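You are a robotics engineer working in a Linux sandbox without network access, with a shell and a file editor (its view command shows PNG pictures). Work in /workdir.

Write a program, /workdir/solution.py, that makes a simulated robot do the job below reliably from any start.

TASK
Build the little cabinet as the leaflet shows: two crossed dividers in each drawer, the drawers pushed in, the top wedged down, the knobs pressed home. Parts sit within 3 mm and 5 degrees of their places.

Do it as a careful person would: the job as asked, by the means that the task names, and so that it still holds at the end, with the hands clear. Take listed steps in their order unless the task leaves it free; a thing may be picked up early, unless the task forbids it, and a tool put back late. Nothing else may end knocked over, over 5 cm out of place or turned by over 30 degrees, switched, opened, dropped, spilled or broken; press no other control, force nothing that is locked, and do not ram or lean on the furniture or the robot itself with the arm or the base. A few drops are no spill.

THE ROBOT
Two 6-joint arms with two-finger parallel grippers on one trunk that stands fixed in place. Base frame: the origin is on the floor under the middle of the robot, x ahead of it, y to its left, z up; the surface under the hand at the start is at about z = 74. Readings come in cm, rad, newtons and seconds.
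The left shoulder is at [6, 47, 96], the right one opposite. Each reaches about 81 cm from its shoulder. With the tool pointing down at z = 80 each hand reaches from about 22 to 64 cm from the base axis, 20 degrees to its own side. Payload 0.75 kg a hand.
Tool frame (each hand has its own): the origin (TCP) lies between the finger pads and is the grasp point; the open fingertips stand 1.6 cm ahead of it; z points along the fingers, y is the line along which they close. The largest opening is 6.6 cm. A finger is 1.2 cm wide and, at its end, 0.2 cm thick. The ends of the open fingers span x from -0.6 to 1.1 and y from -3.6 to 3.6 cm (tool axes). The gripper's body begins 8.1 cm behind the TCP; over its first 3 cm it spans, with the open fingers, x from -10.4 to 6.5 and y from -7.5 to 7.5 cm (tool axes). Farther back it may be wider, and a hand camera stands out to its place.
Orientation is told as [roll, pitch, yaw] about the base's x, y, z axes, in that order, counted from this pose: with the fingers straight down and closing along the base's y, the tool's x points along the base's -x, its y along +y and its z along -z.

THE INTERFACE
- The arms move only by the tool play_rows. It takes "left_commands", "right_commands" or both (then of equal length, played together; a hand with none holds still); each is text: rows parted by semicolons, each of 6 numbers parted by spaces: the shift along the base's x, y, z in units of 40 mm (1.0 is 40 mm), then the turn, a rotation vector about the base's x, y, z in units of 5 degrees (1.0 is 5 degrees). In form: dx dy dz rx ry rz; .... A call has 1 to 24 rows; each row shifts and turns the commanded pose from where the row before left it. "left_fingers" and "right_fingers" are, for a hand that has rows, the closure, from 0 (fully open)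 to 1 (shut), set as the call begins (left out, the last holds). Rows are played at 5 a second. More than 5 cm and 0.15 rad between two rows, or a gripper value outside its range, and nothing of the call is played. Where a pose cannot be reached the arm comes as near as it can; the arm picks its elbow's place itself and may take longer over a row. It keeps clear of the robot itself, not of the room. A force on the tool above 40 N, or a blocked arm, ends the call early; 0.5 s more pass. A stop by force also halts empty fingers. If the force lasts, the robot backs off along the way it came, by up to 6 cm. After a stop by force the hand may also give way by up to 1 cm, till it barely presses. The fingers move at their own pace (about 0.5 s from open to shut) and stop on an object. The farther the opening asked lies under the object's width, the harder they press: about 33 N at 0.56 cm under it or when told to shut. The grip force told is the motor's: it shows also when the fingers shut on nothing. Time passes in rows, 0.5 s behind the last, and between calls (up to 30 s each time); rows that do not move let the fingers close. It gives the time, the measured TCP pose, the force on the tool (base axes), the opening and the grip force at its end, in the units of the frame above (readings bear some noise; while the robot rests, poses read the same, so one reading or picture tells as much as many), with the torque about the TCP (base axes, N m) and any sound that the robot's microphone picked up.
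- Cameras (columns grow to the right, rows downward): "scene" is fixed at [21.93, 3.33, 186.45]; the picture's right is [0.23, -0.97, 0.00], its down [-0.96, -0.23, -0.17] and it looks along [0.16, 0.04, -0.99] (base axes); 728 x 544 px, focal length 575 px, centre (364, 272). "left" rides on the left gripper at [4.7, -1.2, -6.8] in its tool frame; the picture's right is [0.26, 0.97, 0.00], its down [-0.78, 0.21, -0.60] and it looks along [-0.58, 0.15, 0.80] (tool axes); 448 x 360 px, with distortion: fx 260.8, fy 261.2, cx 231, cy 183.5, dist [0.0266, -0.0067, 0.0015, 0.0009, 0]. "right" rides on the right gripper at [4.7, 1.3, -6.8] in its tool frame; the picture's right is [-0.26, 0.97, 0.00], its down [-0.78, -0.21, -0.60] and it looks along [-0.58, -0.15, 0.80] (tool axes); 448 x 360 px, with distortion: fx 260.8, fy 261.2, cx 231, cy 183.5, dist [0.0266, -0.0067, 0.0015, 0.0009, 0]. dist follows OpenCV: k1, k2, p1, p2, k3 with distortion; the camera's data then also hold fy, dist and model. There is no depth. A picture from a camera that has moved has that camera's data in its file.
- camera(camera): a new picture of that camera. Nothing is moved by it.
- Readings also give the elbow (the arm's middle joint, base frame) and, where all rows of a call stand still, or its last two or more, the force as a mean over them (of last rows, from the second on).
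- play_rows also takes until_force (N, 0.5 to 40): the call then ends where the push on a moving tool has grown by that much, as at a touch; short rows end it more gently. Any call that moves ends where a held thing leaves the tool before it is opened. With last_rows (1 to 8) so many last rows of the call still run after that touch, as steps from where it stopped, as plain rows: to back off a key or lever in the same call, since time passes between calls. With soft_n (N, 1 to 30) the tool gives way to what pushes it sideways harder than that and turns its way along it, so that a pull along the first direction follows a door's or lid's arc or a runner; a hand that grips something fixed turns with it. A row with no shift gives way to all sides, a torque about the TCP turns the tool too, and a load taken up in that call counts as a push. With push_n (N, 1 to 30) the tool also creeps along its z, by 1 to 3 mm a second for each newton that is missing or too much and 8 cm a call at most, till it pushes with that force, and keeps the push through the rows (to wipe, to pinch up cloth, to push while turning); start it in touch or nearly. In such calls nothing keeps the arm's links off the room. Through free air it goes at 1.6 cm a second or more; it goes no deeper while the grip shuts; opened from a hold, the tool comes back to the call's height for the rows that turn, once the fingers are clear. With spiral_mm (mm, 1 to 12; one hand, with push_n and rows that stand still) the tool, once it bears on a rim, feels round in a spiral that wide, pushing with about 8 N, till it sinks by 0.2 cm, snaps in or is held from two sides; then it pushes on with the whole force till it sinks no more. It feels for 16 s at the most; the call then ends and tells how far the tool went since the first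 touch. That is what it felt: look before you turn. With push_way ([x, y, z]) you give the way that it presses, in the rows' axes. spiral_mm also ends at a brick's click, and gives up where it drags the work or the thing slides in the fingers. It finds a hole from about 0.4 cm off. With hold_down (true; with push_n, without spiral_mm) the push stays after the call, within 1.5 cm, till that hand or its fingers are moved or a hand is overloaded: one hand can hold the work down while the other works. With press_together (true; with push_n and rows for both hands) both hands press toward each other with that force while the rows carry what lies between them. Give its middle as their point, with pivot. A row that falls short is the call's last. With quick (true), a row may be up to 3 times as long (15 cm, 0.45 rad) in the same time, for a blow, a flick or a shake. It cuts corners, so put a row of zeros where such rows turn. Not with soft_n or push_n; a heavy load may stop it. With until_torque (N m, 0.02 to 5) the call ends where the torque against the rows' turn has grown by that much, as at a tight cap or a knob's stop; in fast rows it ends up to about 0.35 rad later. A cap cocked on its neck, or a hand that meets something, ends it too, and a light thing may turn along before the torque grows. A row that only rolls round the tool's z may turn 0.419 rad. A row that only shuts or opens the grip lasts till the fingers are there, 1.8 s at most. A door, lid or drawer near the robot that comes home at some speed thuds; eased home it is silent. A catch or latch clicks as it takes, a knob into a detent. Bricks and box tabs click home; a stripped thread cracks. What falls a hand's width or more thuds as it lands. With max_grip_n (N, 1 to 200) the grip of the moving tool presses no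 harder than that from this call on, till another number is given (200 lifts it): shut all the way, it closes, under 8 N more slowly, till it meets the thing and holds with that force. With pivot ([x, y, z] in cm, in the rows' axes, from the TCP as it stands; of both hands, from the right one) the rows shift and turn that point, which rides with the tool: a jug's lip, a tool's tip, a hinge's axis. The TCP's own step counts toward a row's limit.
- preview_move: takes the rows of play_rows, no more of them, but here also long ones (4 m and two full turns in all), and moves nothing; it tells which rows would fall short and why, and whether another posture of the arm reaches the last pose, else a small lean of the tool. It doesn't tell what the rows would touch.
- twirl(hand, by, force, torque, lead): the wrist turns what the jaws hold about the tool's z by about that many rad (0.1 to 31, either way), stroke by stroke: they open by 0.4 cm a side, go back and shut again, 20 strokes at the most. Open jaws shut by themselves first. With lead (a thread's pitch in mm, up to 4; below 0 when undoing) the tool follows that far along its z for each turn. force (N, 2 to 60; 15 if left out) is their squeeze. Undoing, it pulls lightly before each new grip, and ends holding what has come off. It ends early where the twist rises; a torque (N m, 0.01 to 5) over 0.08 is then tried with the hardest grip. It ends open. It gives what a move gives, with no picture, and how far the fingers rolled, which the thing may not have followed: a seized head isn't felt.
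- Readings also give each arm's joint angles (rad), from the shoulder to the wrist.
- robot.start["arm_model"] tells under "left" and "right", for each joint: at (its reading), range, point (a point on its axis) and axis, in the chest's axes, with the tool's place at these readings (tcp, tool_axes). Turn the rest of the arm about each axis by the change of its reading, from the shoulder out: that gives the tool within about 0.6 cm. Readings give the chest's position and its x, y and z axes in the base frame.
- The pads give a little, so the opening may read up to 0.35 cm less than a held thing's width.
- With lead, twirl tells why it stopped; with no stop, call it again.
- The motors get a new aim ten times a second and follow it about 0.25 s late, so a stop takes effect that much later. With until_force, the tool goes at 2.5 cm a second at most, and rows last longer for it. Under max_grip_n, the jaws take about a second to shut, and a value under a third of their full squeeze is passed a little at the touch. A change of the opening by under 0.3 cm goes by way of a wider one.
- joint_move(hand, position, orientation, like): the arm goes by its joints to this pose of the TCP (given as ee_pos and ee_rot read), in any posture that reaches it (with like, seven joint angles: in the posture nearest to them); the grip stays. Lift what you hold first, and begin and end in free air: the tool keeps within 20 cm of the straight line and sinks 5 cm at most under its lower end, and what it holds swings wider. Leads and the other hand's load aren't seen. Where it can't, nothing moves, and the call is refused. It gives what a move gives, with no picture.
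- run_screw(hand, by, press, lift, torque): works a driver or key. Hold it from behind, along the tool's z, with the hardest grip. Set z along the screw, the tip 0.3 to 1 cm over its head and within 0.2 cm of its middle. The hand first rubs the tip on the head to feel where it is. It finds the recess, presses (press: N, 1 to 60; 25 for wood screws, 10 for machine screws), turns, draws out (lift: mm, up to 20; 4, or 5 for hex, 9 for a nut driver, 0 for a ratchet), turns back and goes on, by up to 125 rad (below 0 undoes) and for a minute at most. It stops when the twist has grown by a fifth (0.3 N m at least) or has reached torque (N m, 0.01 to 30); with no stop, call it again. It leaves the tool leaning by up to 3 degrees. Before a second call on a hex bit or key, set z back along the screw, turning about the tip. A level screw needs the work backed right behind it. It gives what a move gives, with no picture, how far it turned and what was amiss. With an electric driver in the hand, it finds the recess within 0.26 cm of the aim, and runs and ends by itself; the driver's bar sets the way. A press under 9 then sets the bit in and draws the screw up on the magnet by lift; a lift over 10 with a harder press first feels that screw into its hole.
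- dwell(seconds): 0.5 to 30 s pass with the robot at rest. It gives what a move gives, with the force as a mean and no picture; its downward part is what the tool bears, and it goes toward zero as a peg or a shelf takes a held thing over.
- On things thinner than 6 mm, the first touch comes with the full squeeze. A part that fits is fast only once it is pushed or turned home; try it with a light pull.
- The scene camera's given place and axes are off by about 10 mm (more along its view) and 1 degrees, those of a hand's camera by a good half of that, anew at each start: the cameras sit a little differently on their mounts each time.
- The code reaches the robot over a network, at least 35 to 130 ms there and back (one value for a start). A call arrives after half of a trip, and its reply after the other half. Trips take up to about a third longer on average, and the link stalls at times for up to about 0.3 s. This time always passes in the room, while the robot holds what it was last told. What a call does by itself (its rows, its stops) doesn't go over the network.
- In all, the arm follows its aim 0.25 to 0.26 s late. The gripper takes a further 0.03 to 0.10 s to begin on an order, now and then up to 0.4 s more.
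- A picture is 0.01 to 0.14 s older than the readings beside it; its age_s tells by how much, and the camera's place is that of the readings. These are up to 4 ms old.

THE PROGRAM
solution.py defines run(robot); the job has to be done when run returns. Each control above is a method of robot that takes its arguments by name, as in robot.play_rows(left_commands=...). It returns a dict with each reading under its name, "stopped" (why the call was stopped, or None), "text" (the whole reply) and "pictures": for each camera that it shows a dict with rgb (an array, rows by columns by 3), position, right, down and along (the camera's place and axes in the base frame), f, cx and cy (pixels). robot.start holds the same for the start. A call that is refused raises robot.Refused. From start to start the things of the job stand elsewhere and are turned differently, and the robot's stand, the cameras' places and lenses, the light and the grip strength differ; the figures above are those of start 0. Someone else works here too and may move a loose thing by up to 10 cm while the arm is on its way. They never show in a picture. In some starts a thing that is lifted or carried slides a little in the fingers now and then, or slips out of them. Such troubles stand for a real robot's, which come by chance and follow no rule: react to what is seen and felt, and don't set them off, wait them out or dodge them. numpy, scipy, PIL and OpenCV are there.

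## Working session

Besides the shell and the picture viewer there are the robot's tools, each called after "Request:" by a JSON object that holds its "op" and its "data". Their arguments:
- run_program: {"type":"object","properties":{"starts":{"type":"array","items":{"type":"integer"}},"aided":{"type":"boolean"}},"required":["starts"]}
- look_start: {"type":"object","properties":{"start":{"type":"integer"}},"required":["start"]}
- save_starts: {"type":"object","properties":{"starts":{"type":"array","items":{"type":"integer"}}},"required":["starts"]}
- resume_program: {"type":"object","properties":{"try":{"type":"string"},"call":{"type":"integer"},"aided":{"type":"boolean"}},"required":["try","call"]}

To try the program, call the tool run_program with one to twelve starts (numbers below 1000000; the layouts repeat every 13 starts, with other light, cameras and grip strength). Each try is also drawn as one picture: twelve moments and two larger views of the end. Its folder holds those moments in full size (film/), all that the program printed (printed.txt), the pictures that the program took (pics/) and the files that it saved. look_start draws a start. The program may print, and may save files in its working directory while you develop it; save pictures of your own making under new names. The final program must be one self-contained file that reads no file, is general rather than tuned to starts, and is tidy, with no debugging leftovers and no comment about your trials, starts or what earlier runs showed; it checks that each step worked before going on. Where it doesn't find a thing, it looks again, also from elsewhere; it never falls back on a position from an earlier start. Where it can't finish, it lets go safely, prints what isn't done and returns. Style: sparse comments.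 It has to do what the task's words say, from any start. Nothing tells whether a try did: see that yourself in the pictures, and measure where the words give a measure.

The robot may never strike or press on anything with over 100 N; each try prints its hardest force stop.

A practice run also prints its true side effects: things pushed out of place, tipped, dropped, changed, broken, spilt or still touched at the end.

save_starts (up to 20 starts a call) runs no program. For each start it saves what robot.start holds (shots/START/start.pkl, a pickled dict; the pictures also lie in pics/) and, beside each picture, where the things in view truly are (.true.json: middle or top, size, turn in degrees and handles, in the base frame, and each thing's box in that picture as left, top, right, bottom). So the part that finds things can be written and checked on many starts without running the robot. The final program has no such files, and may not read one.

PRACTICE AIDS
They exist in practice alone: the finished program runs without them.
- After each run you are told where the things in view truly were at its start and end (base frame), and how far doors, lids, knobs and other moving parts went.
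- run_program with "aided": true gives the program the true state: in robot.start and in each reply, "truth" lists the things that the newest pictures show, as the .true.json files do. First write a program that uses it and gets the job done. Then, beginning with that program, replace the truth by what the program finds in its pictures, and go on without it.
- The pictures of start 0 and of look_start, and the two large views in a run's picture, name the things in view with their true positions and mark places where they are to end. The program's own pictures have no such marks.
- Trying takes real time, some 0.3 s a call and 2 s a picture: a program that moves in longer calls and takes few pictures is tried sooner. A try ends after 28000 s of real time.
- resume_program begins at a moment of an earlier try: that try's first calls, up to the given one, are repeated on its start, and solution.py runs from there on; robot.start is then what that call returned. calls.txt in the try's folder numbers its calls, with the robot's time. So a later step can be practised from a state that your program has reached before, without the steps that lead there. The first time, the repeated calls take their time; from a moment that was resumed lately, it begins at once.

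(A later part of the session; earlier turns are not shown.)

View /workdir/v/a.png

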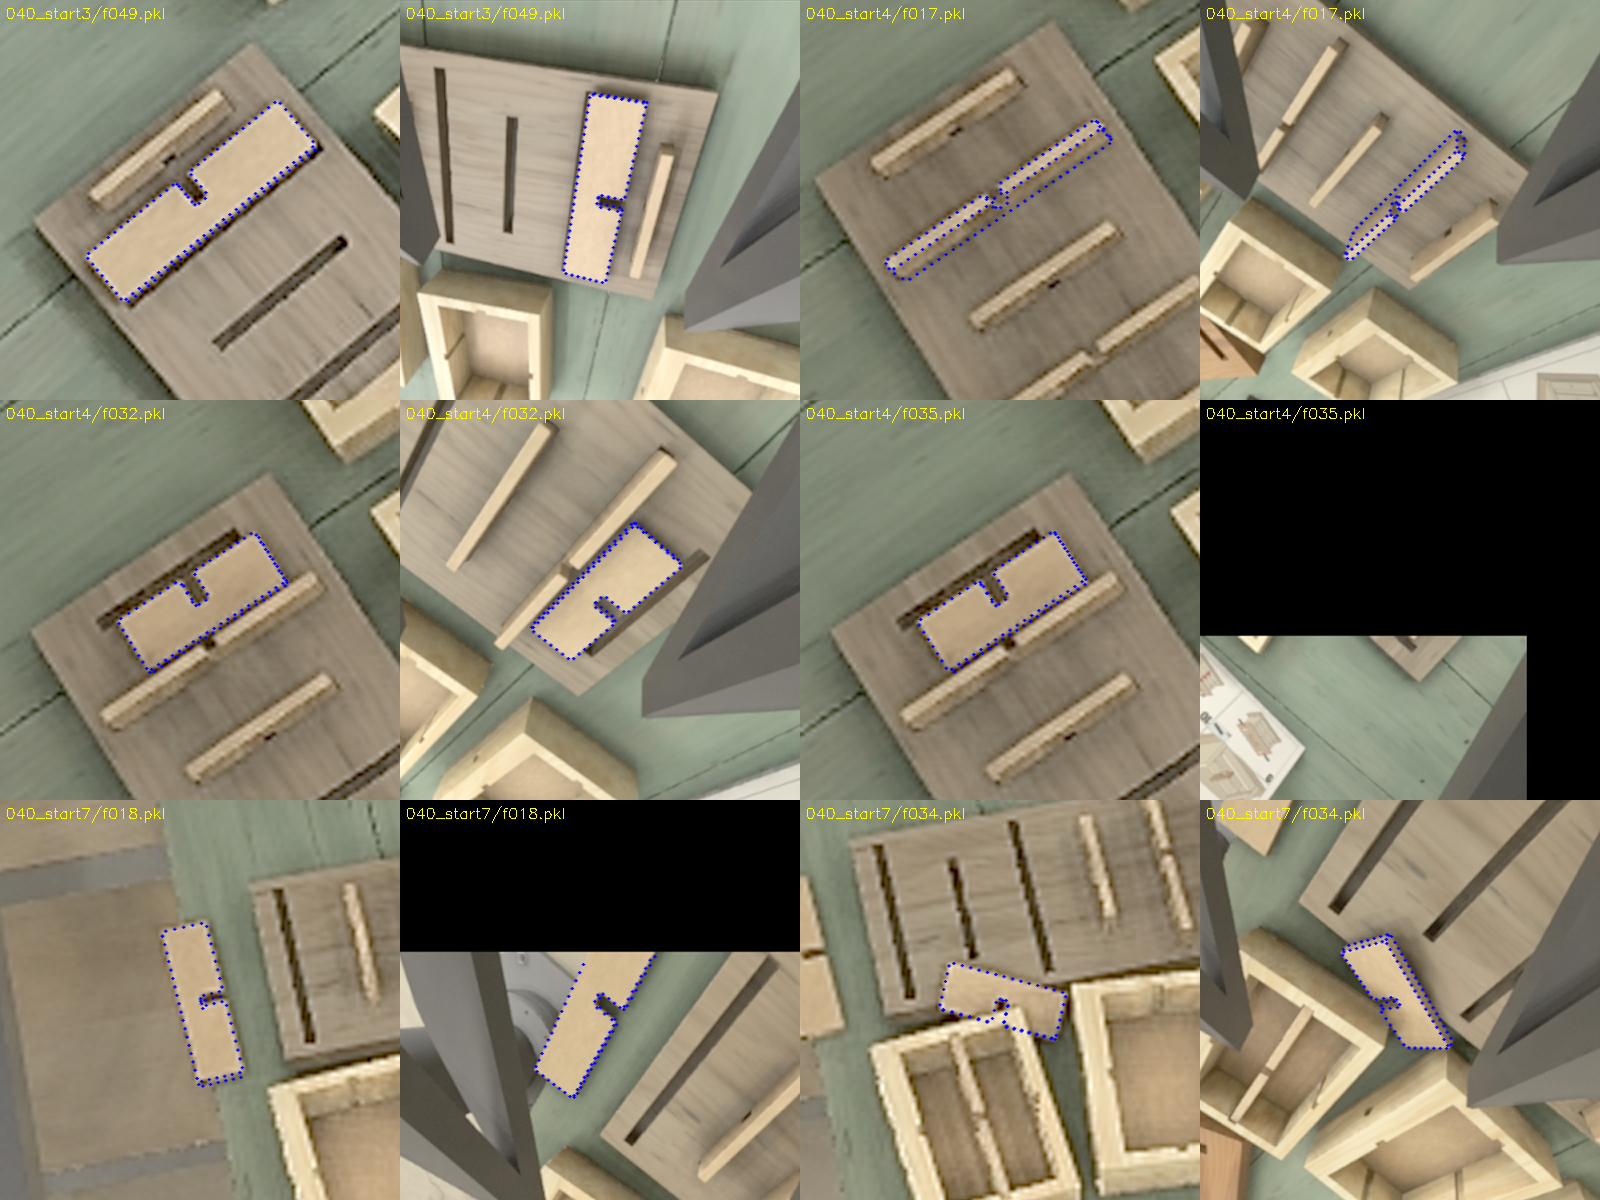

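```bash
cd /workdir && ls runs/041_start28/pics/*.png | xargs -n1 basename | sed 's/.png//' | tr '\n' ' ' | cut -c1-1500; cat > pv.py <<'E'
import cv2,glob,numpy as np,sys
fs=sorted(glob.glob(sys.argv[1]+'/pics/*.png'));a=int(sys.argv[2]);fs=[f for f in fs if int(f.split('/')[-1].split('_')[0])>=a][:int(sys.argv[3]) if len(sys.argv)>3 else 12]
def g(f):
    im=cv2.imread(f)
    if 'scene' not in f: im=im[::-1,::-1].copy()
    im=cv2.resize(im,(448,360));cv2.putText(im,f.split('/')[-1],(5,18),0,0.5,(0,255,255),1);return im
I=[g(f) for f in fs];I+=[0*I[0]]*(-len(I)%4)
cv2.imwrite('v/a.png',np.vstack([np.hstack(I[k:k+4]) for k in range(0,len(I),4)]))
E
python3 pv.py runs/041_start28 151 12
```

```text
000_left 000_right 000_scene 003_scene 006_right 008_right 011_right 015_right 019_right 023_left 026_left 028_left 031_left 033_left 037_scene 038_scene 041_left 045_left 050_left 052_left 059_left 063_left 068_left 070_left 078_left 079_scene 081_left 086_left 088_left 090_left 094_right 099_left 100_right 105_left 106_right 108_left 109_right 113_left 114_scene 118_right 122_right 124_right 127_right 130_left 136_left 137_right 139_left 140_right 145_right 146_scene 151_right 155_right 163_right 166_left 172_left 176_left 178_left 183_right 186_left 187_right 189_left 190_right 194_left 195_right 198_left 199_right 200_scene 202_left 207_scene 209_left 211_left 214_right 219_left 220_right 223_left 224_right 228_left 229_right 231_left 232_right 233_scene 238_scene 240_left 242_left 245_right 250_left 251_right 253_left 254_right 260_left 261_right 262_scene 264_left 268_scene 270_left 272_left 275_right 280_left 281_right 283_left 284_right 290_left 291_right 292_scene 296_scene 298_left 300_left 303_right 308_left 309_right 311_left 312_right 316_left 317_right 318_scene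 320_left 323_scene 325_left 327_left 330_right 333_left 334_right 336_left 337_right 341_left 342_right 343_scene 348_scene 350_left 352_left 355_right 360_left 361_right 363_left 364_right 366_left 367_right 371_left 372_right 373_scene 375_left 378_scene 380_left 382_left 385_right 390_left 391_right 393_left 394_right 399_left 400_right 401_scene 
```

View /workdir/v/a.png

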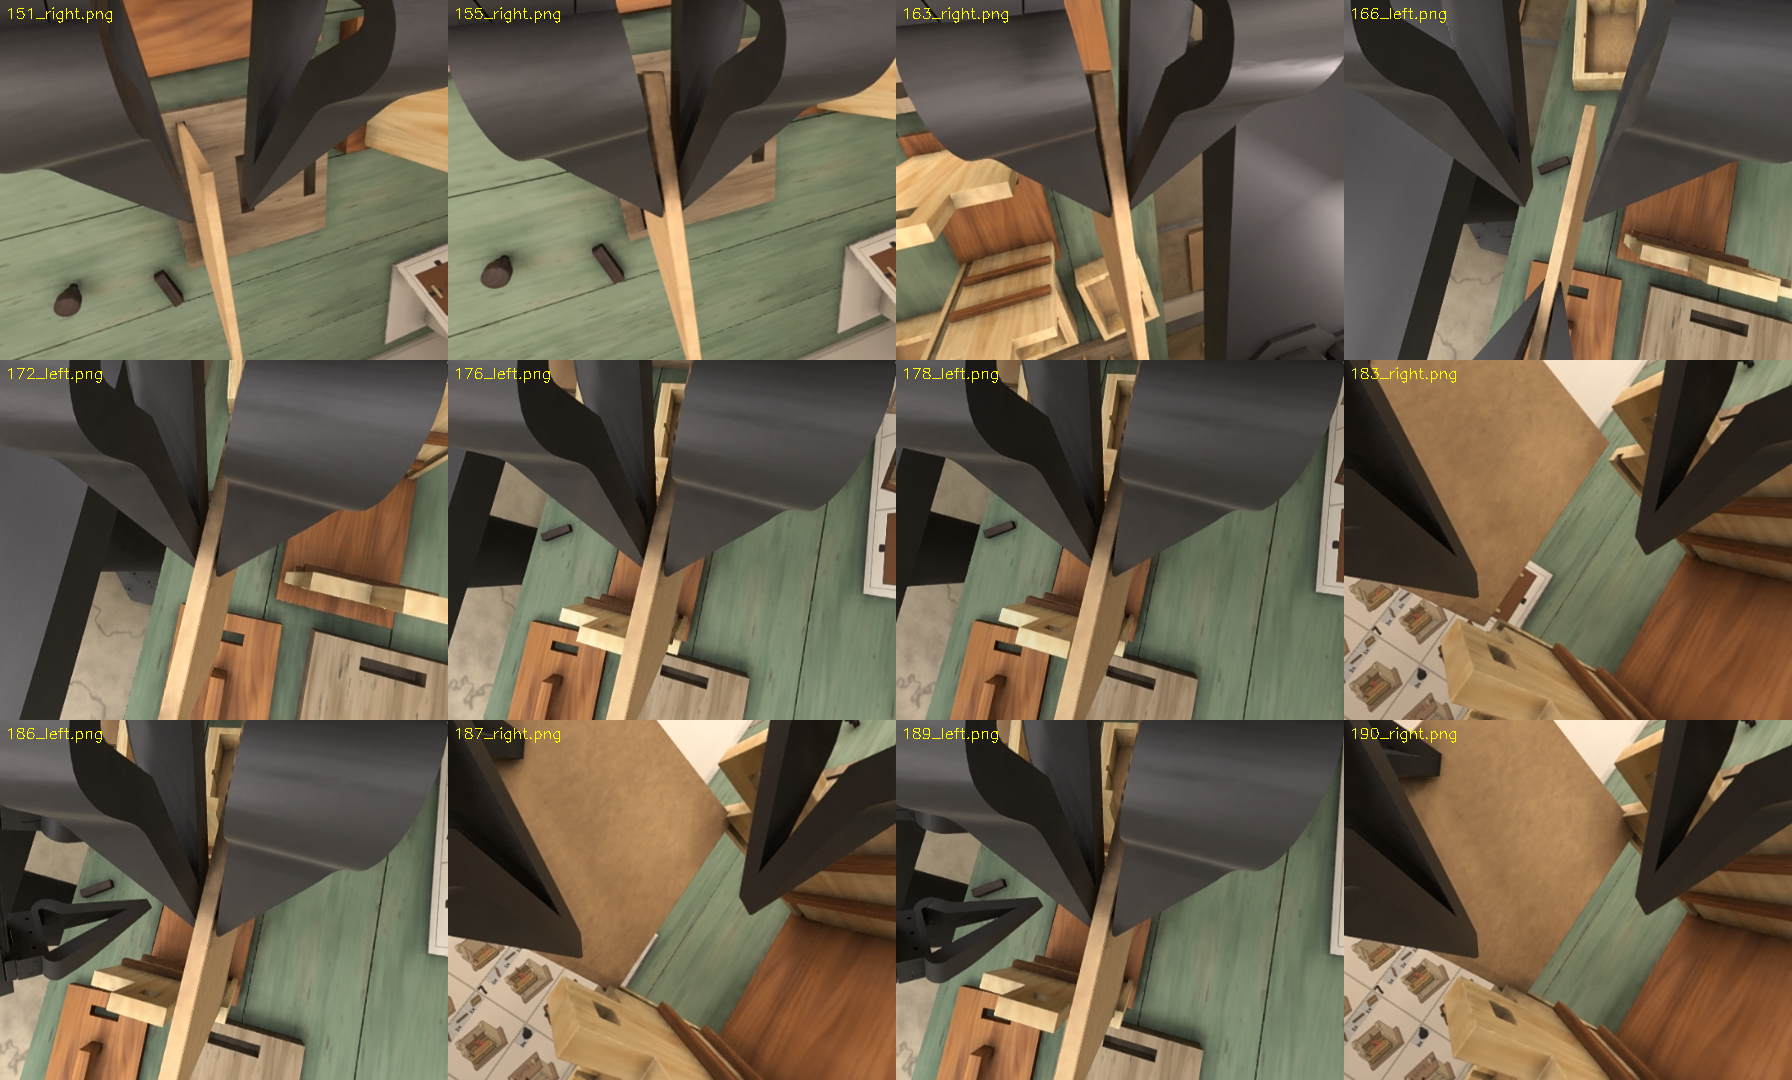

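```bash
cd /workdir && python3 pv.py runs/041_start28 194 12; sed -n 1,130p src/h_bench.py
```

```text
PARKED = {"left": pose((27, 56, 107), TOOL_DOWN), "right": pose((28, -52, 107), TOOL_DOWN)}
FAR = 3.0


class Trouble(Exception):
    """A step did not work; the job looks again and tries anew."""


def least_gap(cloud, radii, things, floor=True):
    """For each set of points, its least distance from the things and the table, up to FAR."""
    gaps = np.minimum((cloud[..., 2] - radii).min(1) - TABLE, FAR) if floor else np.full(len(cloud), FAR)
    low, high = (cloud - radii[:, None]).min(1) - FAR, (cloud + radii[:, None]).max(1) + FAR
    for thing in things:
        T, shape = thing.T, thing.shape
        middle, half = apply(T, shape.middle), np.abs(T[:3, :3]) @ (shape.high - shape.middle)
        sets = np.nonzero(np.all((low < middle + half) & (high > middle - half), 1))[0]
        if len(sets):
            local = apply(inv(T), cloud[sets])
            beyond = np.abs(local - shape.middle) - (shape.high - shape.middle)
            apart = np.maximum(np.maximum(beyond[..., 0], beyond[..., 1]), beyond[..., 2])
            near = apart - radii < gaps[sets, None]
            if near.any():
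                apart[near] = np.maximum(apart[near], shape.distance(local[near]))
            gaps[sets] = np.minimum(gaps[sets], (apart - radii).min(1))
    return gaps


def shortest_path(ends, batches, cost, passable):
    """Nodes that lead from one end to the other, with more batches of them taken as needed; None if none do."""
    nodes, known = list(ends), {}
    for batch in batches:
        nodes += batch
        costs = np.array([[cost(a, b) for b in nodes] for a in nodes])
        for _ in range(100):
            for (i, j), free in known.items():
                if not free:
                    costs[i, j] = costs[j, i] = 0
            before = dijkstra(costs, indices=1, return_predecessors=True)[1]
            if before[0] < 0:
                break
            path = [0]
            while path[-1] != 1:
                path.append(before[path[-1]])
            for i, j in zip(path, path[1:]):
                if (i, j) not in known:
                    known[i, j] = passable(nodes[i], nodes[j])
                if not known[i, j]:
                    break
            else:
                return [nodes[i] for i in path]
    return None


def rows_between(a, b):
    """About how many rows a straight run of the joints takes."""
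    d = b - a
    return max(math.hypot(55 * d[0], 45 * d[1] + 25 * d[2], 22 * d[2], 12 * d[3], 15 * d[4]) / 4.5,
               math.hypot(abs(d[0]) * 0.5 + abs(d[5]) + 0.7 * abs(d[3]), d[1] + d[2] + d[4]) / 0.15)


def eased(count):
    share = np.arange(1, count + 1) / count
    return 0.2 * share + 0.8 * share ** 2 * (3 - 2 * share)


def lying(T, shift, turn, rise=0.0, tilt=0.0):
    """Covariance, in a thing's own axes, of shifts and turns on the table."""
    return spread_about(pose(R=T[:3, :3].T), (shift, shift, rise), (tilt, tilt, turn))


class Bench:
    """The robot, what it believes about the table, and the means to look and to move."""

    def __init__(self, robot):
        self.robot = robot
        self.left, self.right = self.arms = [Arm("left"), Arm("right")]
        self.belief = Belief(self.arms)
        self.things, self.spots, self.fixtures, self.table = [], [], [Frame(np.eye(4), None, STAND)], None
        self.scene_camera = Frame(given_pose(robot.start["pictures"]["scene"]))
        self.belief.reset(self.scene_camera, spread((0.8, 0.8, 1.3), 0.015))
        self.rng, self.snaps, self.fast, self.lost = np.random.default_rng(0), 0, set(), {}
        self.take(robot.start)

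    def take(self, reply):
        for arm in self.arms:
            arm.read(reply)
        self.snaps += "snap" in reply["text"]
        return reply

    def other(self, arm):
        return self.right if arm is self.left else self.left

    def add(self, thing, covariance):
        self.things.append(thing)
        self.belief.reset(thing, covariance)

    # Looking

    def view(self, arm=None):
        name = "scene" if arm is None else arm.side
        picture = self.robot.camera(camera=name)["pictures"][name]
        if arm is None:
            return View(picture, self.scene_camera, self.left.body + self.right.body)
        arm.read_picture(picture)
        self.belief.loosen(arm, ARM_DRIFT)
        return View(picture, arm.camera, arm.fingers + self.other(arm).body)

    def fit(self, views, skip=(), near=False):
        """The best match of all things in view, not yet believed."""
        shown = [thing for thing in self.things if not any(thing.rides_on(frame) for frame in skip)]
        counts = sum(np.bincount(Outline(view, shown, self.things, step=8).owner, minlength=len(shown))
                     for view in views)
        shown = [thing for thing, count in zip(shown, counts) if count > 3]
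        free = self.belief.movers([view.frame for view in views] + shown)
        fit = Fit(views, shown, self.things, free, self.belief.prior(free)[1])
        doubt = 0 if near else fit.doubt()
        if not shown:
            return fit
        if doubt > 6:
            return fit.search(6, 8000)
        return fit.search(2, 1500) if doubt > 1.8 else fit.refine((4, 3, 2))

    def learn(self, views, near=False):
        """Updates the belief from the views; tells how well each thing in them matched."""
        for thing in self.things:
            if thing.parent is None:
                self.belief.loosen(thing, lying(thing.T, 0.006, 0.0006))
        fit = self.fit(views, near=near)
        matches = fit.matches()
        poor = [thing for thing, share in matches.items() if share < (0.4 if thing.parent else 0.52)]
```

View /workdir/v/a.png

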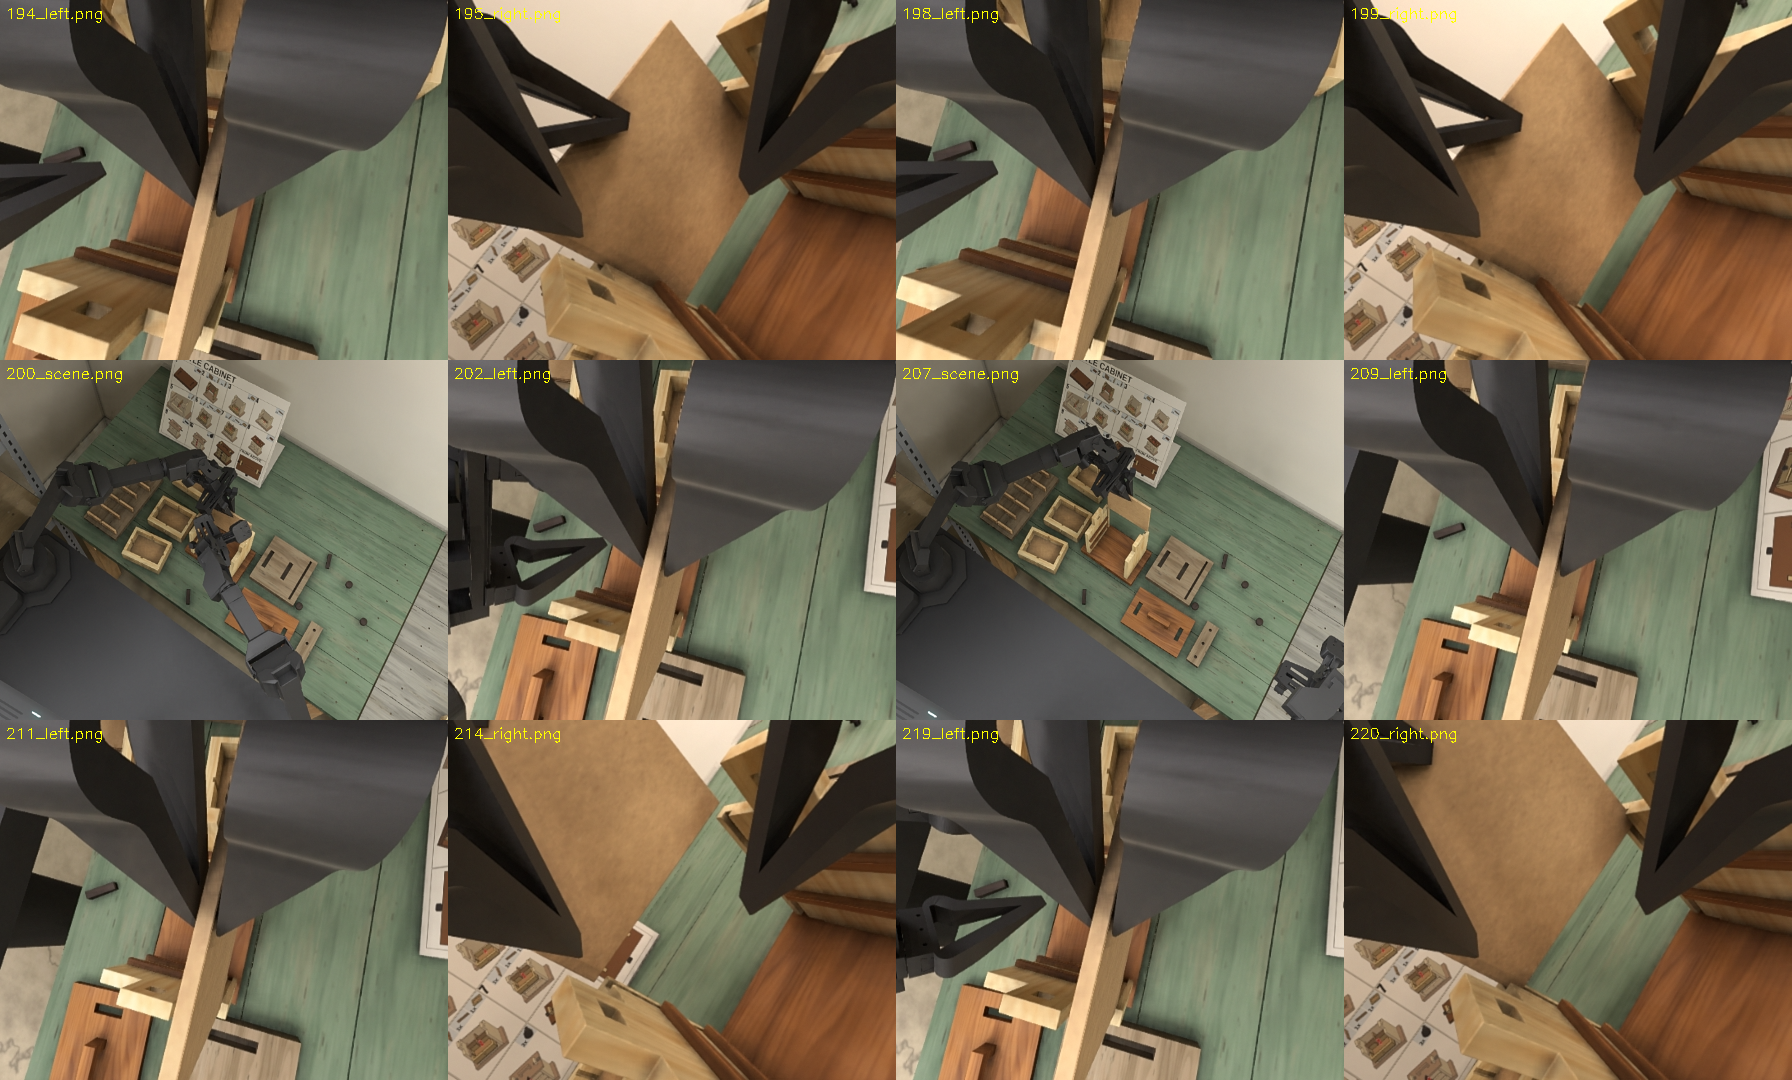

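```bash
cd /workdir && sed -n 130,299p src/h_bench.py; cat src/g_arm.py; cat dev.py; cat runs/041_start28/pics/198_left.json | head -40 | tr -d ' \n'
```

```text
        poor = [thing for thing, share in matches.items() if share < (0.4 if thing.parent else 0.52)]
        if poor:
            fit.restore()
            fit = self.fit(views, poor, near)
        if fit.overall() > 0.5:
            self.belief.absorb(fit)
            return matches
        fit.restore()
        return dict.fromkeys(matches, 0.0)

    def look(self, *arms):
        self.views = [self.view(arm) for arm in arms]
        return self.learn(self.views)

    # Keeping clear

    def cargo(self, arm):
        back = inv(arm.tool.T)
        return [(thing.shape, back @ thing.T) for thing in self.things if thing.rides_on(arm.tool)]

    def obstacles(self, skip=()):
        return [thing for thing in self.things + self.spots + self.fixtures
                if not any(thing.rides_on(frame) for frame in skip)]

    def clearance(self, arm, qs, gap=None, cargo=(), skip=(), alone=False):
        """The least distance of the arm from everything else, at each posture."""
        cloud, radii = arm.cloud(qs, arm.gap if gap is None else gap, cargo)
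        gaps = least_gap(cloud, radii, self.obstacles([arm.tool, *skip]))
        return gaps if alone else np.minimum(gaps, least_gap(cloud, radii + 1.5, self.other(arm).body, False))

    def route(self, arm, goal, gap, margin=1.8, effort=7):
        """Postures that lead to the goal by straight runs of the joints; None if there is no way."""
        cargo, ends = self.cargo(arm), np.array([arm.q, goal])
        at_ends = np.minimum(self.clearance(arm, ends, gap, cargo) - 0.15, margin / 3)
        if at_ends[1] < -0.4:
            return None
        places = np.array([arm.pose_at(q)[:3, 3] for q in ends])
        upright = arm.held is not None and arm.held.shape is DRAWER

        def free(qs):
            poses = np.array([arm.pose_at(q) for q in qs])
            away = np.linalg.norm(poses[:, None, :3, 3] - places, axis=2)
            clear = self.clearance(arm, qs, gap, cargo) > np.minimum((at_ends + margin * away / 8).min(1), margin)
            return clear & ((poses @ arm.held.local)[:, 2, 2] > 0.85) if upright else clear

        def passable(a, b):
            qs = np.linspace(a, b, 3 + int(rows_between(a, b) * 2.5))
            return all(free(qs[k::3]).all() for k in (1, 2, 0))

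        def kept(qs):
            qs = [q for q in qs if q is not None and np.all(q > JOINT_LOW) and np.all(q < JOINT_HIGH)]
            return list(itertools.compress(qs, free(qs))) if qs else []

        def batches():
            yield []
            poses = [arm.pose_at(q) for q in ends]
            yield kept([arm.solve(moved(T, way)) for T in poses for way in (
                4 * EZ, 10 * EZ, 18 * EZ, vec(-3, 0, 4), vec(-4, 0, 16), -6 * T[:3, 2], -13 * T[:3, 2])]
                + [q - vec(0, lift, 0, 0, -lift * (q[4] < 1.6), 0) for q in ends for lift in (0.15, 0.35)])
            yield kept(arm.trail[-16:])
            for count in (10, 20, 30, 40):
                mixed = ends[0] + (ends[1] - ends[0]) * self.rng.uniform(size=(2 * count, 6))
                yield kept([arm.solve(moved(T, way)) for T in poses for way in self.rng.normal(5 * EZ, 4, (count // 2, 3))]
                           + list(self.rng.normal(mixed - vec(0, 0.35, 0, 0, 0, 0), vec(0.35, 0.3, 0.3, 0.2, 0.3, 0.2))))
        return shortest_path(ends, itertools.islice(batches(), effort), lambda a, b: rows_between(a, b) + 2, passable)

    # Moving

    def order(self, control, **arguments):
        """Makes a move; after one that fails, the commanded poses are only known to be about where the arms are."""
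        try:
            fault = self.take(control(**arguments))["stopped"]
        except self.robot.Refused as refusal:
            fault = str(refusal)
        if fault:
            for arm in self.arms:
                arm.aim, arm.bias, arm.adrift = forward(arm.side, arm.q)[0], np.zeros(6), True
            raise Trouble(f"a move failed: {fault}")

    def place_joints(self, arm, T):
        """Sets the commanded pose anew, wherever it was."""
        self.order(self.robot.joint_move, hand=arm.side, position=T[:3, 3].tolist(), orientation=to_rpy(T[:3, :3]),
                   like=arm.angles)
        arm.aim, arm.bias, arm.adrift = T, np.zeros(6), False

    def anchor(self):
        """In free air, makes the commanded poses known again."""
        for arm in self.arms:
            if arm.adrift:
                self.place_joints(arm, forward(arm.side, arm.command(arm.q, 0))[0])

    def rows(self, arm, aims):
        rows = []
        for q in aims:
            T = forward(arm.side, q)[0]
            shift, turn = between(arm.aim, T)
            count = 1 + int(max(norm(shift) / 4.9, norm(turn) / 0.148))
            rows += [" ".join(f"{v / count:.6f}" for v in (*(shift / 4), *(turn / DEG / 5)))] * count
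            arm.aim = T
        return rows

    def play(self, aims, gap=None):
        """Sends each of the arms through its commanded postures."""
        rows = {arm.side: self.rows(arm, qs) for arm, qs in aims.items()}
        count = max(map(len, rows.values()))
        fingers = {} if gap is None else {side + "_fingers": float(np.clip(1 - gap / OPEN, 0, 1)) for side in rows}
        for first in range(0, count, 24):
            commands = {side + "_commands": ";".join((own + ["0 0 0 0 0 0"] * (count - len(own)))[first:first + 24])
                        for side, own in rows.items()}
            self.order(self.robot.play_rows, **commands, **fingers)

    def follow(self, arm, qs, gap=None, force=(0, 0, 0)):
        """Runs through the postures, one a row, making up for sag and friction."""
        at, aims = arm.q, []
        for q in qs:
            sense = np.clip((q - at) / 0.002, -1, 1)
            at = np.where(np.abs(sense) == 1, q, at)
            aims.append(arm.command(q, sense, force))
        self.play({arm: aims}, gap)

    def travel(self, arm, goal, gap=None, make_room=True):
        """Goes to a posture by a free way; the other arm makes room if it must."""
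        if goal is None:
            raise Trouble(f"the {arm.side} arm cannot reach")
        path = self.route(arm, goal, gap, effort=2)
        if path is None and make_room:
            self.park(self.other(arm))
        path = path or self.route(arm, goal, gap, effort=5) or self.route(arm, goal, gap, 1.0)
        if path is None:
            raise Trouble(f"the {arm.side} arm finds no free way")
        self.run_along(arm, path, gap)

    def run_along(self, arm, path, gap=None):
        arm.trail += path[:-1]
        self.follow(arm, [a + (b - a) * share for a, b in zip(path, path[1:])
                          for share in eased(2 + int(1.3 * rows_between(a, b)))], gap)

    def park(self, arm):
        """Takes the arm out of the way; tells whether it moved."""
        goal = arm.solve(PARKED[arm.side])
        path = rows_between(arm.q, goal) > 1 and (self.route(arm, goal, None) or self.route(arm, goal, None, 1.0))
        if path:
            self.run_along(arm, path)
        return bool(path)

    def line(self, arm, start, end, step):
        shift, turn = between(start, end)
        count = 1 + int(max(norm(shift), 15 * norm(turn)) / step)
        qs = [arm.joints(blend(start, end, (k + 1) / count)) for k in range(count)]
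        if np.any(np.array(qs) < JOINT_LOW - 0.15) or np.any(np.array(qs) > JOINT_HIGH + 0.08):
            raise Trouble(f"the {arm.side} arm cannot reach")
        return qs

    def slide(self, arm, T, step=1.2, gap=None, force=(0, 0, 0)):
        """Moves the tool straight to a pose; the fingers go first."""
        self.follow(arm, [arm.q] * (0 if gap is None else 2) + self.line(arm, arm.tool.T, T, step), gap, force)

    def settle(self, arm, T, tolerance=0.1, point=FINGER_TIP, tries=3):
        """Corrects the tool in free air till a point on it is where it should be."""
        goal = arm.joints(T)
        for _ in range(tries):
            if norm(apply(T, point) - apply(arm.tool.T, point)) < tolerance:
                break
            moving = np.abs(goal - arm.q) > 0.002
            self.follow(arm, [goal])
            arm.bias += 0.3 * np.clip(goal - arm.q, -0.01, 0.01) * moving

    def rest(self, arm, gap=None, rows=2):
        """Stays where the arm is, without pressing, while the fingers move."""
        self.follow(arm, [arm.q] * rows, gap)
MOUNTS = {"left": pose((4.75, -1.25, -6.845), rot((-0.5442, -0.4183, 1.2642))),
          "right": pose((4.75, 1.25, -6.845), rot((-0.4491, -0.5826, 1.7588)))}
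OPEN = 6.6
FINGER_TIP = vec(0.35, 0, 1.47)
# How far a joint stays off its command: per N m of the arm's weight, per N m of a push, and by its friction (rad).
SAG, GIVE = vec(2.85, 2.85, 2.85, 8.2, 6.7, 12) / 1000, vec(12, 4.5, 5, 24, 12, 40) / 1000
FRICTION, FRICTION_BY_LOAD = vec(5.5, 3.8, 7.2, 2.4, 1.5, 6) / 1000, vec(0, 1.2, 0, 1.9, 1.7, 0) / 1000
# Doubt about the joints' zeros, the shoulder's pose and the fingers' pose on the wrist.
ARM_DOUBT = np.diag(np.repeat([0.012, 0.04, 0.6, 0.006, 0.2, 0.008], 3) ** 2)
ARM_DRIFT = np.diag(np.repeat([0, 0.0004, 0.01, 0, 0.01, 0.0004], 3) ** 2)
READING_DOUBT = spread(0.02, 0.001)


class Arm:
    """Where an arm truly is, from its readings and the errors found in them so far."""

    def __init__(self, side):
        self.side = side
        self.zero, self.base, self.tip = np.zeros(6), np.eye(4), np.eye(4)
        self.tool = Frame(np.eye(4), None, PALM)
        self.camera = Frame(MOUNTS[side], self.tool)
        self.fingers = [Frame(np.eye(4), self.tool, FINGERS[sign]) for sign in (1, -1)]
        self.limbs = [Frame(np.eye(4), None, LIMB), Frame(np.eye(4), None, LIMB)]
        self.body = [self.tool] + self.fingers + self.limbs
        self.q, self.angles, self.gap, self.force, self.trail = np.zeros(6), None, OPEN, np.zeros(3), []
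        self.aim, self.bias, self.adrift = np.eye(4), np.zeros(6), False
        self.held, self.plan, self.load = None, None, 0.0

    def read(self, reply):
        self.q = inverse(self.side, pose(reply[self.side + "_ee_pos"], from_rpy(reply[self.side + "_ee_rot"])))
        self.angles, self.gap = list(reply[self.side + "_joint angles"]), reply[self.side + "_finger_gap"]
        self.force = vec(*reply[self.side + "_ft_force"])
        self.refresh()

    def read_picture(self, picture):
        self.q = inverse(self.side, given_pose(picture) @ inv(MOUNTS[self.side]))
        self.refresh()

    def refresh(self):
        T, points, axes = forward(self.side, self.q + self.zero)
        self.tool.local = self.base @ T @ self.tip
        for finger, sign in zip(self.fingers, (1, -1)):
            finger.local = pose((0, sign * self.gap / 2, 0))
        for limb, start, end in zip(self.limbs, points[1:3], points[2:4]):
            along = unit(end - start)
            limb.local = self.base @ pose(start, np.column_stack([np.cross(axes[1], along), axes[1], along]))

    def pose_at(self, q):
        return self.base @ forward(self.side, q + self.zero)[0] @ self.tip

    def read_tip(self):
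        return apply(forward(self.side, self.q)[0], FINGER_TIP)

    def joints(self, T):
        return inverse(self.side, inv(self.base) @ T @ inv(self.tip)) - self.zero

    def solve(self, T):
        """Joint readings that bring the tool to a pose; None if it is out of reach."""
        q = self.joints(T)
        return q if np.all(q > JOINT_LOW) and np.all(q < JOINT_HIGH) else None

    def reach(self, *poses):
        """For arrays of poses that follow one another: the runs of joint readings, and the strain of each run."""
        qs = self.joints(np.stack(np.broadcast_arrays(*poses), -3))
        return qs, strain(qs)

    @contextlib.contextmanager
    def imagined(self, q):
        now, self.q = self.q, q
        self.refresh()
        try:
            yield
        finally:
            self.q = now
            self.refresh()

    def sensitivity(self):
        """How the tool's pose, in its own axes, changes with the arm's errors."""
        T = self.tool.local
        by_base = np.eye(6)
        by_base[:3, 3:] = -skew(T[:3, 3] - SHOULDER[self.side])
        moves = np.hstack([jacobian(self.side, self.q + self.zero), by_base])
        return np.hstack([np.kron(np.eye(2), T[:3, :3].T) @ moves, np.eye(6)])

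    def nudge(self, change):
        self.zero = self.zero + change[:6]
        self.base = moved(np.eye(4), change[6:9], change[9:12], SHOULDER[self.side]) @ self.base
        self.tip = self.tip @ pose(change[12:15], rot(change[15:]))
        self.refresh()

    def command(self, q, sense, force=(0, 0, 0)):
        """The aim under which the joints rest at q, each having come in the given sense, and press with a force."""
        T, points, axes = forward(self.side, q)
        torque, push = np.zeros(6), 0.01 * np.cross(axes, apply(T, FINGER_TIP) - points) @ force
        for mass, place, last in ((1.19, points[2], 1), (1.05, apply(T, (-1.2, 0, -10.2)), 5), (self.load, T[:3, 3], 5)):
            arms = place - points
            torque += 0.0981 * mass * (arms[:, 0] * axes[:, 1] - arms[:, 1] * axes[:, 0]) * (np.arange(6) <= last)
        return q + self.bias - SAG * torque + GIVE * push + sense * (FRICTION + FRICTION_BY_LOAD * np.abs(torque))

    def strength(self, q, way):
        """The force along a way beyond which the robot would take the arm for blocked."""
        give = self.command(q, 0, way) - self.command(q, 0)
        return min(0.112 / np.abs(give).max(), 7 / norm(jacobian(self.side, q)[:3] @ give))

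    def cloud(self, qs, gap, cargo=()):
        """Points on the hand, the forearm and the cargo at each posture, and the radius that each stands for."""
        fingers = [FINGERS[sign].skin(0.7) + (0, sign * gap / 2, 0) for sign in (1, -1)]
        groups = fingers + [apply(T, shape.skin(1.2)) for shape, T in cargo] + [PALM.skin(1.8)]
        local = np.concatenate(groups)
        radii = np.concatenate([np.zeros(len(local) - len(groups[-1])), np.full(len(groups[-1]), 0.4), np.full(9, 4.0)])
        cloud = []
        for q in qs:
            T, points, _ = forward(self.side, q + self.zero)
            cloud.append(np.concatenate([apply(self.base @ T @ self.tip, local), np.linspace(points[2], points[3], 9)]))
        return np.array(cloud), radii


class Belief:
    """One Kalman filter over the arms' errors, the scene camera and the poses of the things."""

    def __init__(self, arms):
        self.P, self.slots = np.zeros((0, 0)), {}
        self.owners = {arm.tool: arm for arm in arms}
        for arm in arms:
            self.reset(arm, ARM_DOUBT)

    def reset(self, key, covariance):
        if key not in self.slots:
            self.slots[key] = slice(len(self.P), len(self.P) + len(covariance))
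            self.P = np.pad(self.P, (0, len(covariance)))
        s = self.slots[key]
        self.P[s], self.P[:, s] = 0, 0
        self.P[s, s] = covariance

    def loosen(self, key, covariance):
        self.P[self.slots[key], self.slots[key]] += covariance

    def movers(self, frames):
        """The uncertain frames that these ride on."""
        found = []
        for frame in frames:
            while frame is not None:
                if frame not in found and (frame in self.slots or frame in self.owners):
                    found.append(frame)
                frame = frame.parent
        return found

    def prior(self, frames):
        A, noise = np.zeros((6 * len(frames), len(self.P))), 1e-9 * np.eye(6 * len(frames))
        for k, frame in enumerate(frames):
            rows = slice(6 * k, 6 * k + 6)
            if frame in self.owners:
                A[rows, self.slots[self.owners[frame]]] = self.owners[frame].sensitivity()
                noise[rows, rows] = READING_DOUBT
            else:
                A[rows, self.slots[frame]] = np.eye(6)
        return A, A @ self.P @ A.T + noise

    def absorb(self, fit):
        twist = np.concatenate([Frame(local).twist_to(frame.local) for frame, local in zip(fit.free, fit.origin)])
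        fit.restore()
        A, prior = self.prior(fit.free)
        gain = np.linalg.solve(prior, A @ self.P).T
        change = gain @ twist
        self.P -= gain @ (prior - fit.covariance) @ gain.T
        self.P = (self.P + self.P.T) / 2
        for key, s in self.slots.items():
            key.nudge(change[s])
import pickle,json,glob,sys,os,time
import numpy as np
np.set_printoptions(precision=3,suppress=True,linewidth=170)
for _f in sorted(glob.glob('/workdir/src/*.py')):
    exec(compile(open(_f).read(),_f,'exec'))
def loadpic(f):
    f=f.replace('.png','')
    p=json.load(open(f+'.json'));p['rgb']=cv2.imread(f+'.png')[:,:,::-1].copy();return p
def start(s): return pickle.load(open(f'/workdir/shots/{s}/start.pkl','rb'))
def truth(s):
    seen={}
    for c in ['scene','left','right']:
        for t in json.load(open(f'/workdir/shots/{s}/pics/000_{c}.true.json'))['things']: seen[(t['name'],tuple(t['centre']))]=t
    return [seen[k] for k in sorted(seen)]
def draw(v,shown,things=None,sc=1.4,step=4,col=(255,0,0)):
    im=cv2.resize(np.ascontiguousarray(v.rgb[:,:,::-1]),None,fx=sc,fy=sc,interpolation=cv2.INTER_CUBIC)
    o=Outline(v,shown,shown if things is None else things,(),step)
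    for p in (o.pixels+0.5)*sc-0.5: cv2.circle(im,(int(p[0]*16),int(p[1]*16)),10,col,-1,cv2.LINE_AA,4)
    return im[::-1,::-1].copy() if v.size[0]<500 else im
def grid(ims,cols,out='/workdir/v/a.png'):
    ims=list(ims)
    while len(ims)%cols: ims.append(ims[0]*0)
    cv2.imwrite(out,np.vstack([np.hstack(ims[i:i+cols]) for i in range(0,len(ims),cols)]))
def label(im,t):
    cv2.putText(im,str(t),(5,18),0,0.5,(0,255,255),1);return im
def true_world(s):
    W=[];tr=truth(s)
    for t in tr:
        x,y,z=t['centre'];a=(t['yaw']+90)*DEG;n=t['name']
        if n=='cabinet foot': W.append(Frame(flat(x,y,76.2,a),None,FOOT,'foot'))
        if n=='cabinet top': W.append(Frame(flat(x,y,74,a),None,TOP,'top'))
        if n=='drawer box': W.append(Frame(flat(x,y,74,a),None,DRAWER,'drawer'))
        if n=='cabinet back':
            R=Frame(flat(x,y+6.2,74),None,PANEL_RACK,'rack');W.append(R)
            W+=[Frame(pose((0,6,2.2)),R,SIDES[1],'sideL'),Frame(pose((0,-1,2.2)),R,SIDES[-1],'sideR'),Frame(pose((0,-6.0,0.55),rot(EX*0.037)@rot(EZ*-math.pi/2)),R,BACK,'back')]
    x,y,z=[t for t in tr if t['name']=='long divider'][0]['centre']
    R=Frame(flat(x+11.22,y,74),None,DIVIDER_RACK,'drack');W.append(R)
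    W+=[Frame(pose((-11.22+4.5*i,0,0.6)),R,(LONG_DIVIDER,SHORT_DIVIDER)[i%2],'div') for i in range(6)]
    return W
def scatter(x,y,title='',w=300,h=220,c=None,yl=None,line=False):
    im=np.full((h,w,3),255,np.uint8);x=np.array(x,float);y=np.array(y,float)
    x0,x1=x.min(),x.max()+1e-9;y0,y1=yl or (y.min(),y.max()+1e-9)
    P=np.c_[10+(x-x0)/(x1-x0)*(w-20),h-20-(y-y0)/(y1-y0)*(h-40)].astype(int)
    col=np.zeros((len(x),3)) if c is None else cv2.applyColorMap((255*(np.array(c,float)-np.min(c))/(np.ptp(np.array(c,float))+1e-9)).astype(np.uint8)[:,None],cv2.COLORMAP_JET)[:,0]
    for p,k in zip(P,col): cv2.circle(im,tuple(map(int,p)),2,tuple(map(int,k)),-1)
    if line: cv2.polylines(im,[P.astype(np.int32)],False,(0,0,0))
    cv2.putText(im,f'{title} y[{y0:.3g},{y1:.3g}]',(3,12),0,0.4,(0,0,200),1);cv2.putText(im,f'x[{x0:.3g},{x1:.3g}]',(3,h-4),0,0.4,(0,0,200),1)
    cv2.rectangle(im,(0,0),(w-1,h-1),(150,150,150));return im
exec(open('/workdir/x_dev.py').read())
def crop(v,p,half=30,sc=10,things=(),gamma=0.55,step=1.5):
    c=np.round(v.project(np.array(p,float))).astype(int)
    M=np.array([[sc,0,(half-c[0]+0.5)*sc-0.5],[0,sc,(half-c[1]+0.5)*sc-0.5]],float)
    im=cv2.warpAffine(np.ascontiguousarray(v.rgb[:,:,::-1]),M,(int(2*half*sc),)*2,flags=cv2.INTER_CUBIC)
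    im=(255*(im/255.)**gamma).astype(np.uint8)
    if things:
        o=Outline(v,things,things,(),step)
        for q in o.pixels@M[:,:2].T+M[:,2]: cv2.circle(im,(int(q[0]*16),int(q[1]*16)),16,(255,0,0),-1,cv2.LINE_AA,4)
    return im[::-1,::-1].copy()
{"position":[50.84,6.12,102.05],"right":[-0.9536,-0.2742,0.1246],"down":[-0.2626,0.9594,0.1022],"along":[-0.1477,0.0647,-0.9869],"f":260.8,"cx":231.0,"cy":183.5,"fy":261.2,"dist":[0.0266,-0.0067,0.0015,0.0009,0],"model":"radial","age_s":0.02}
```

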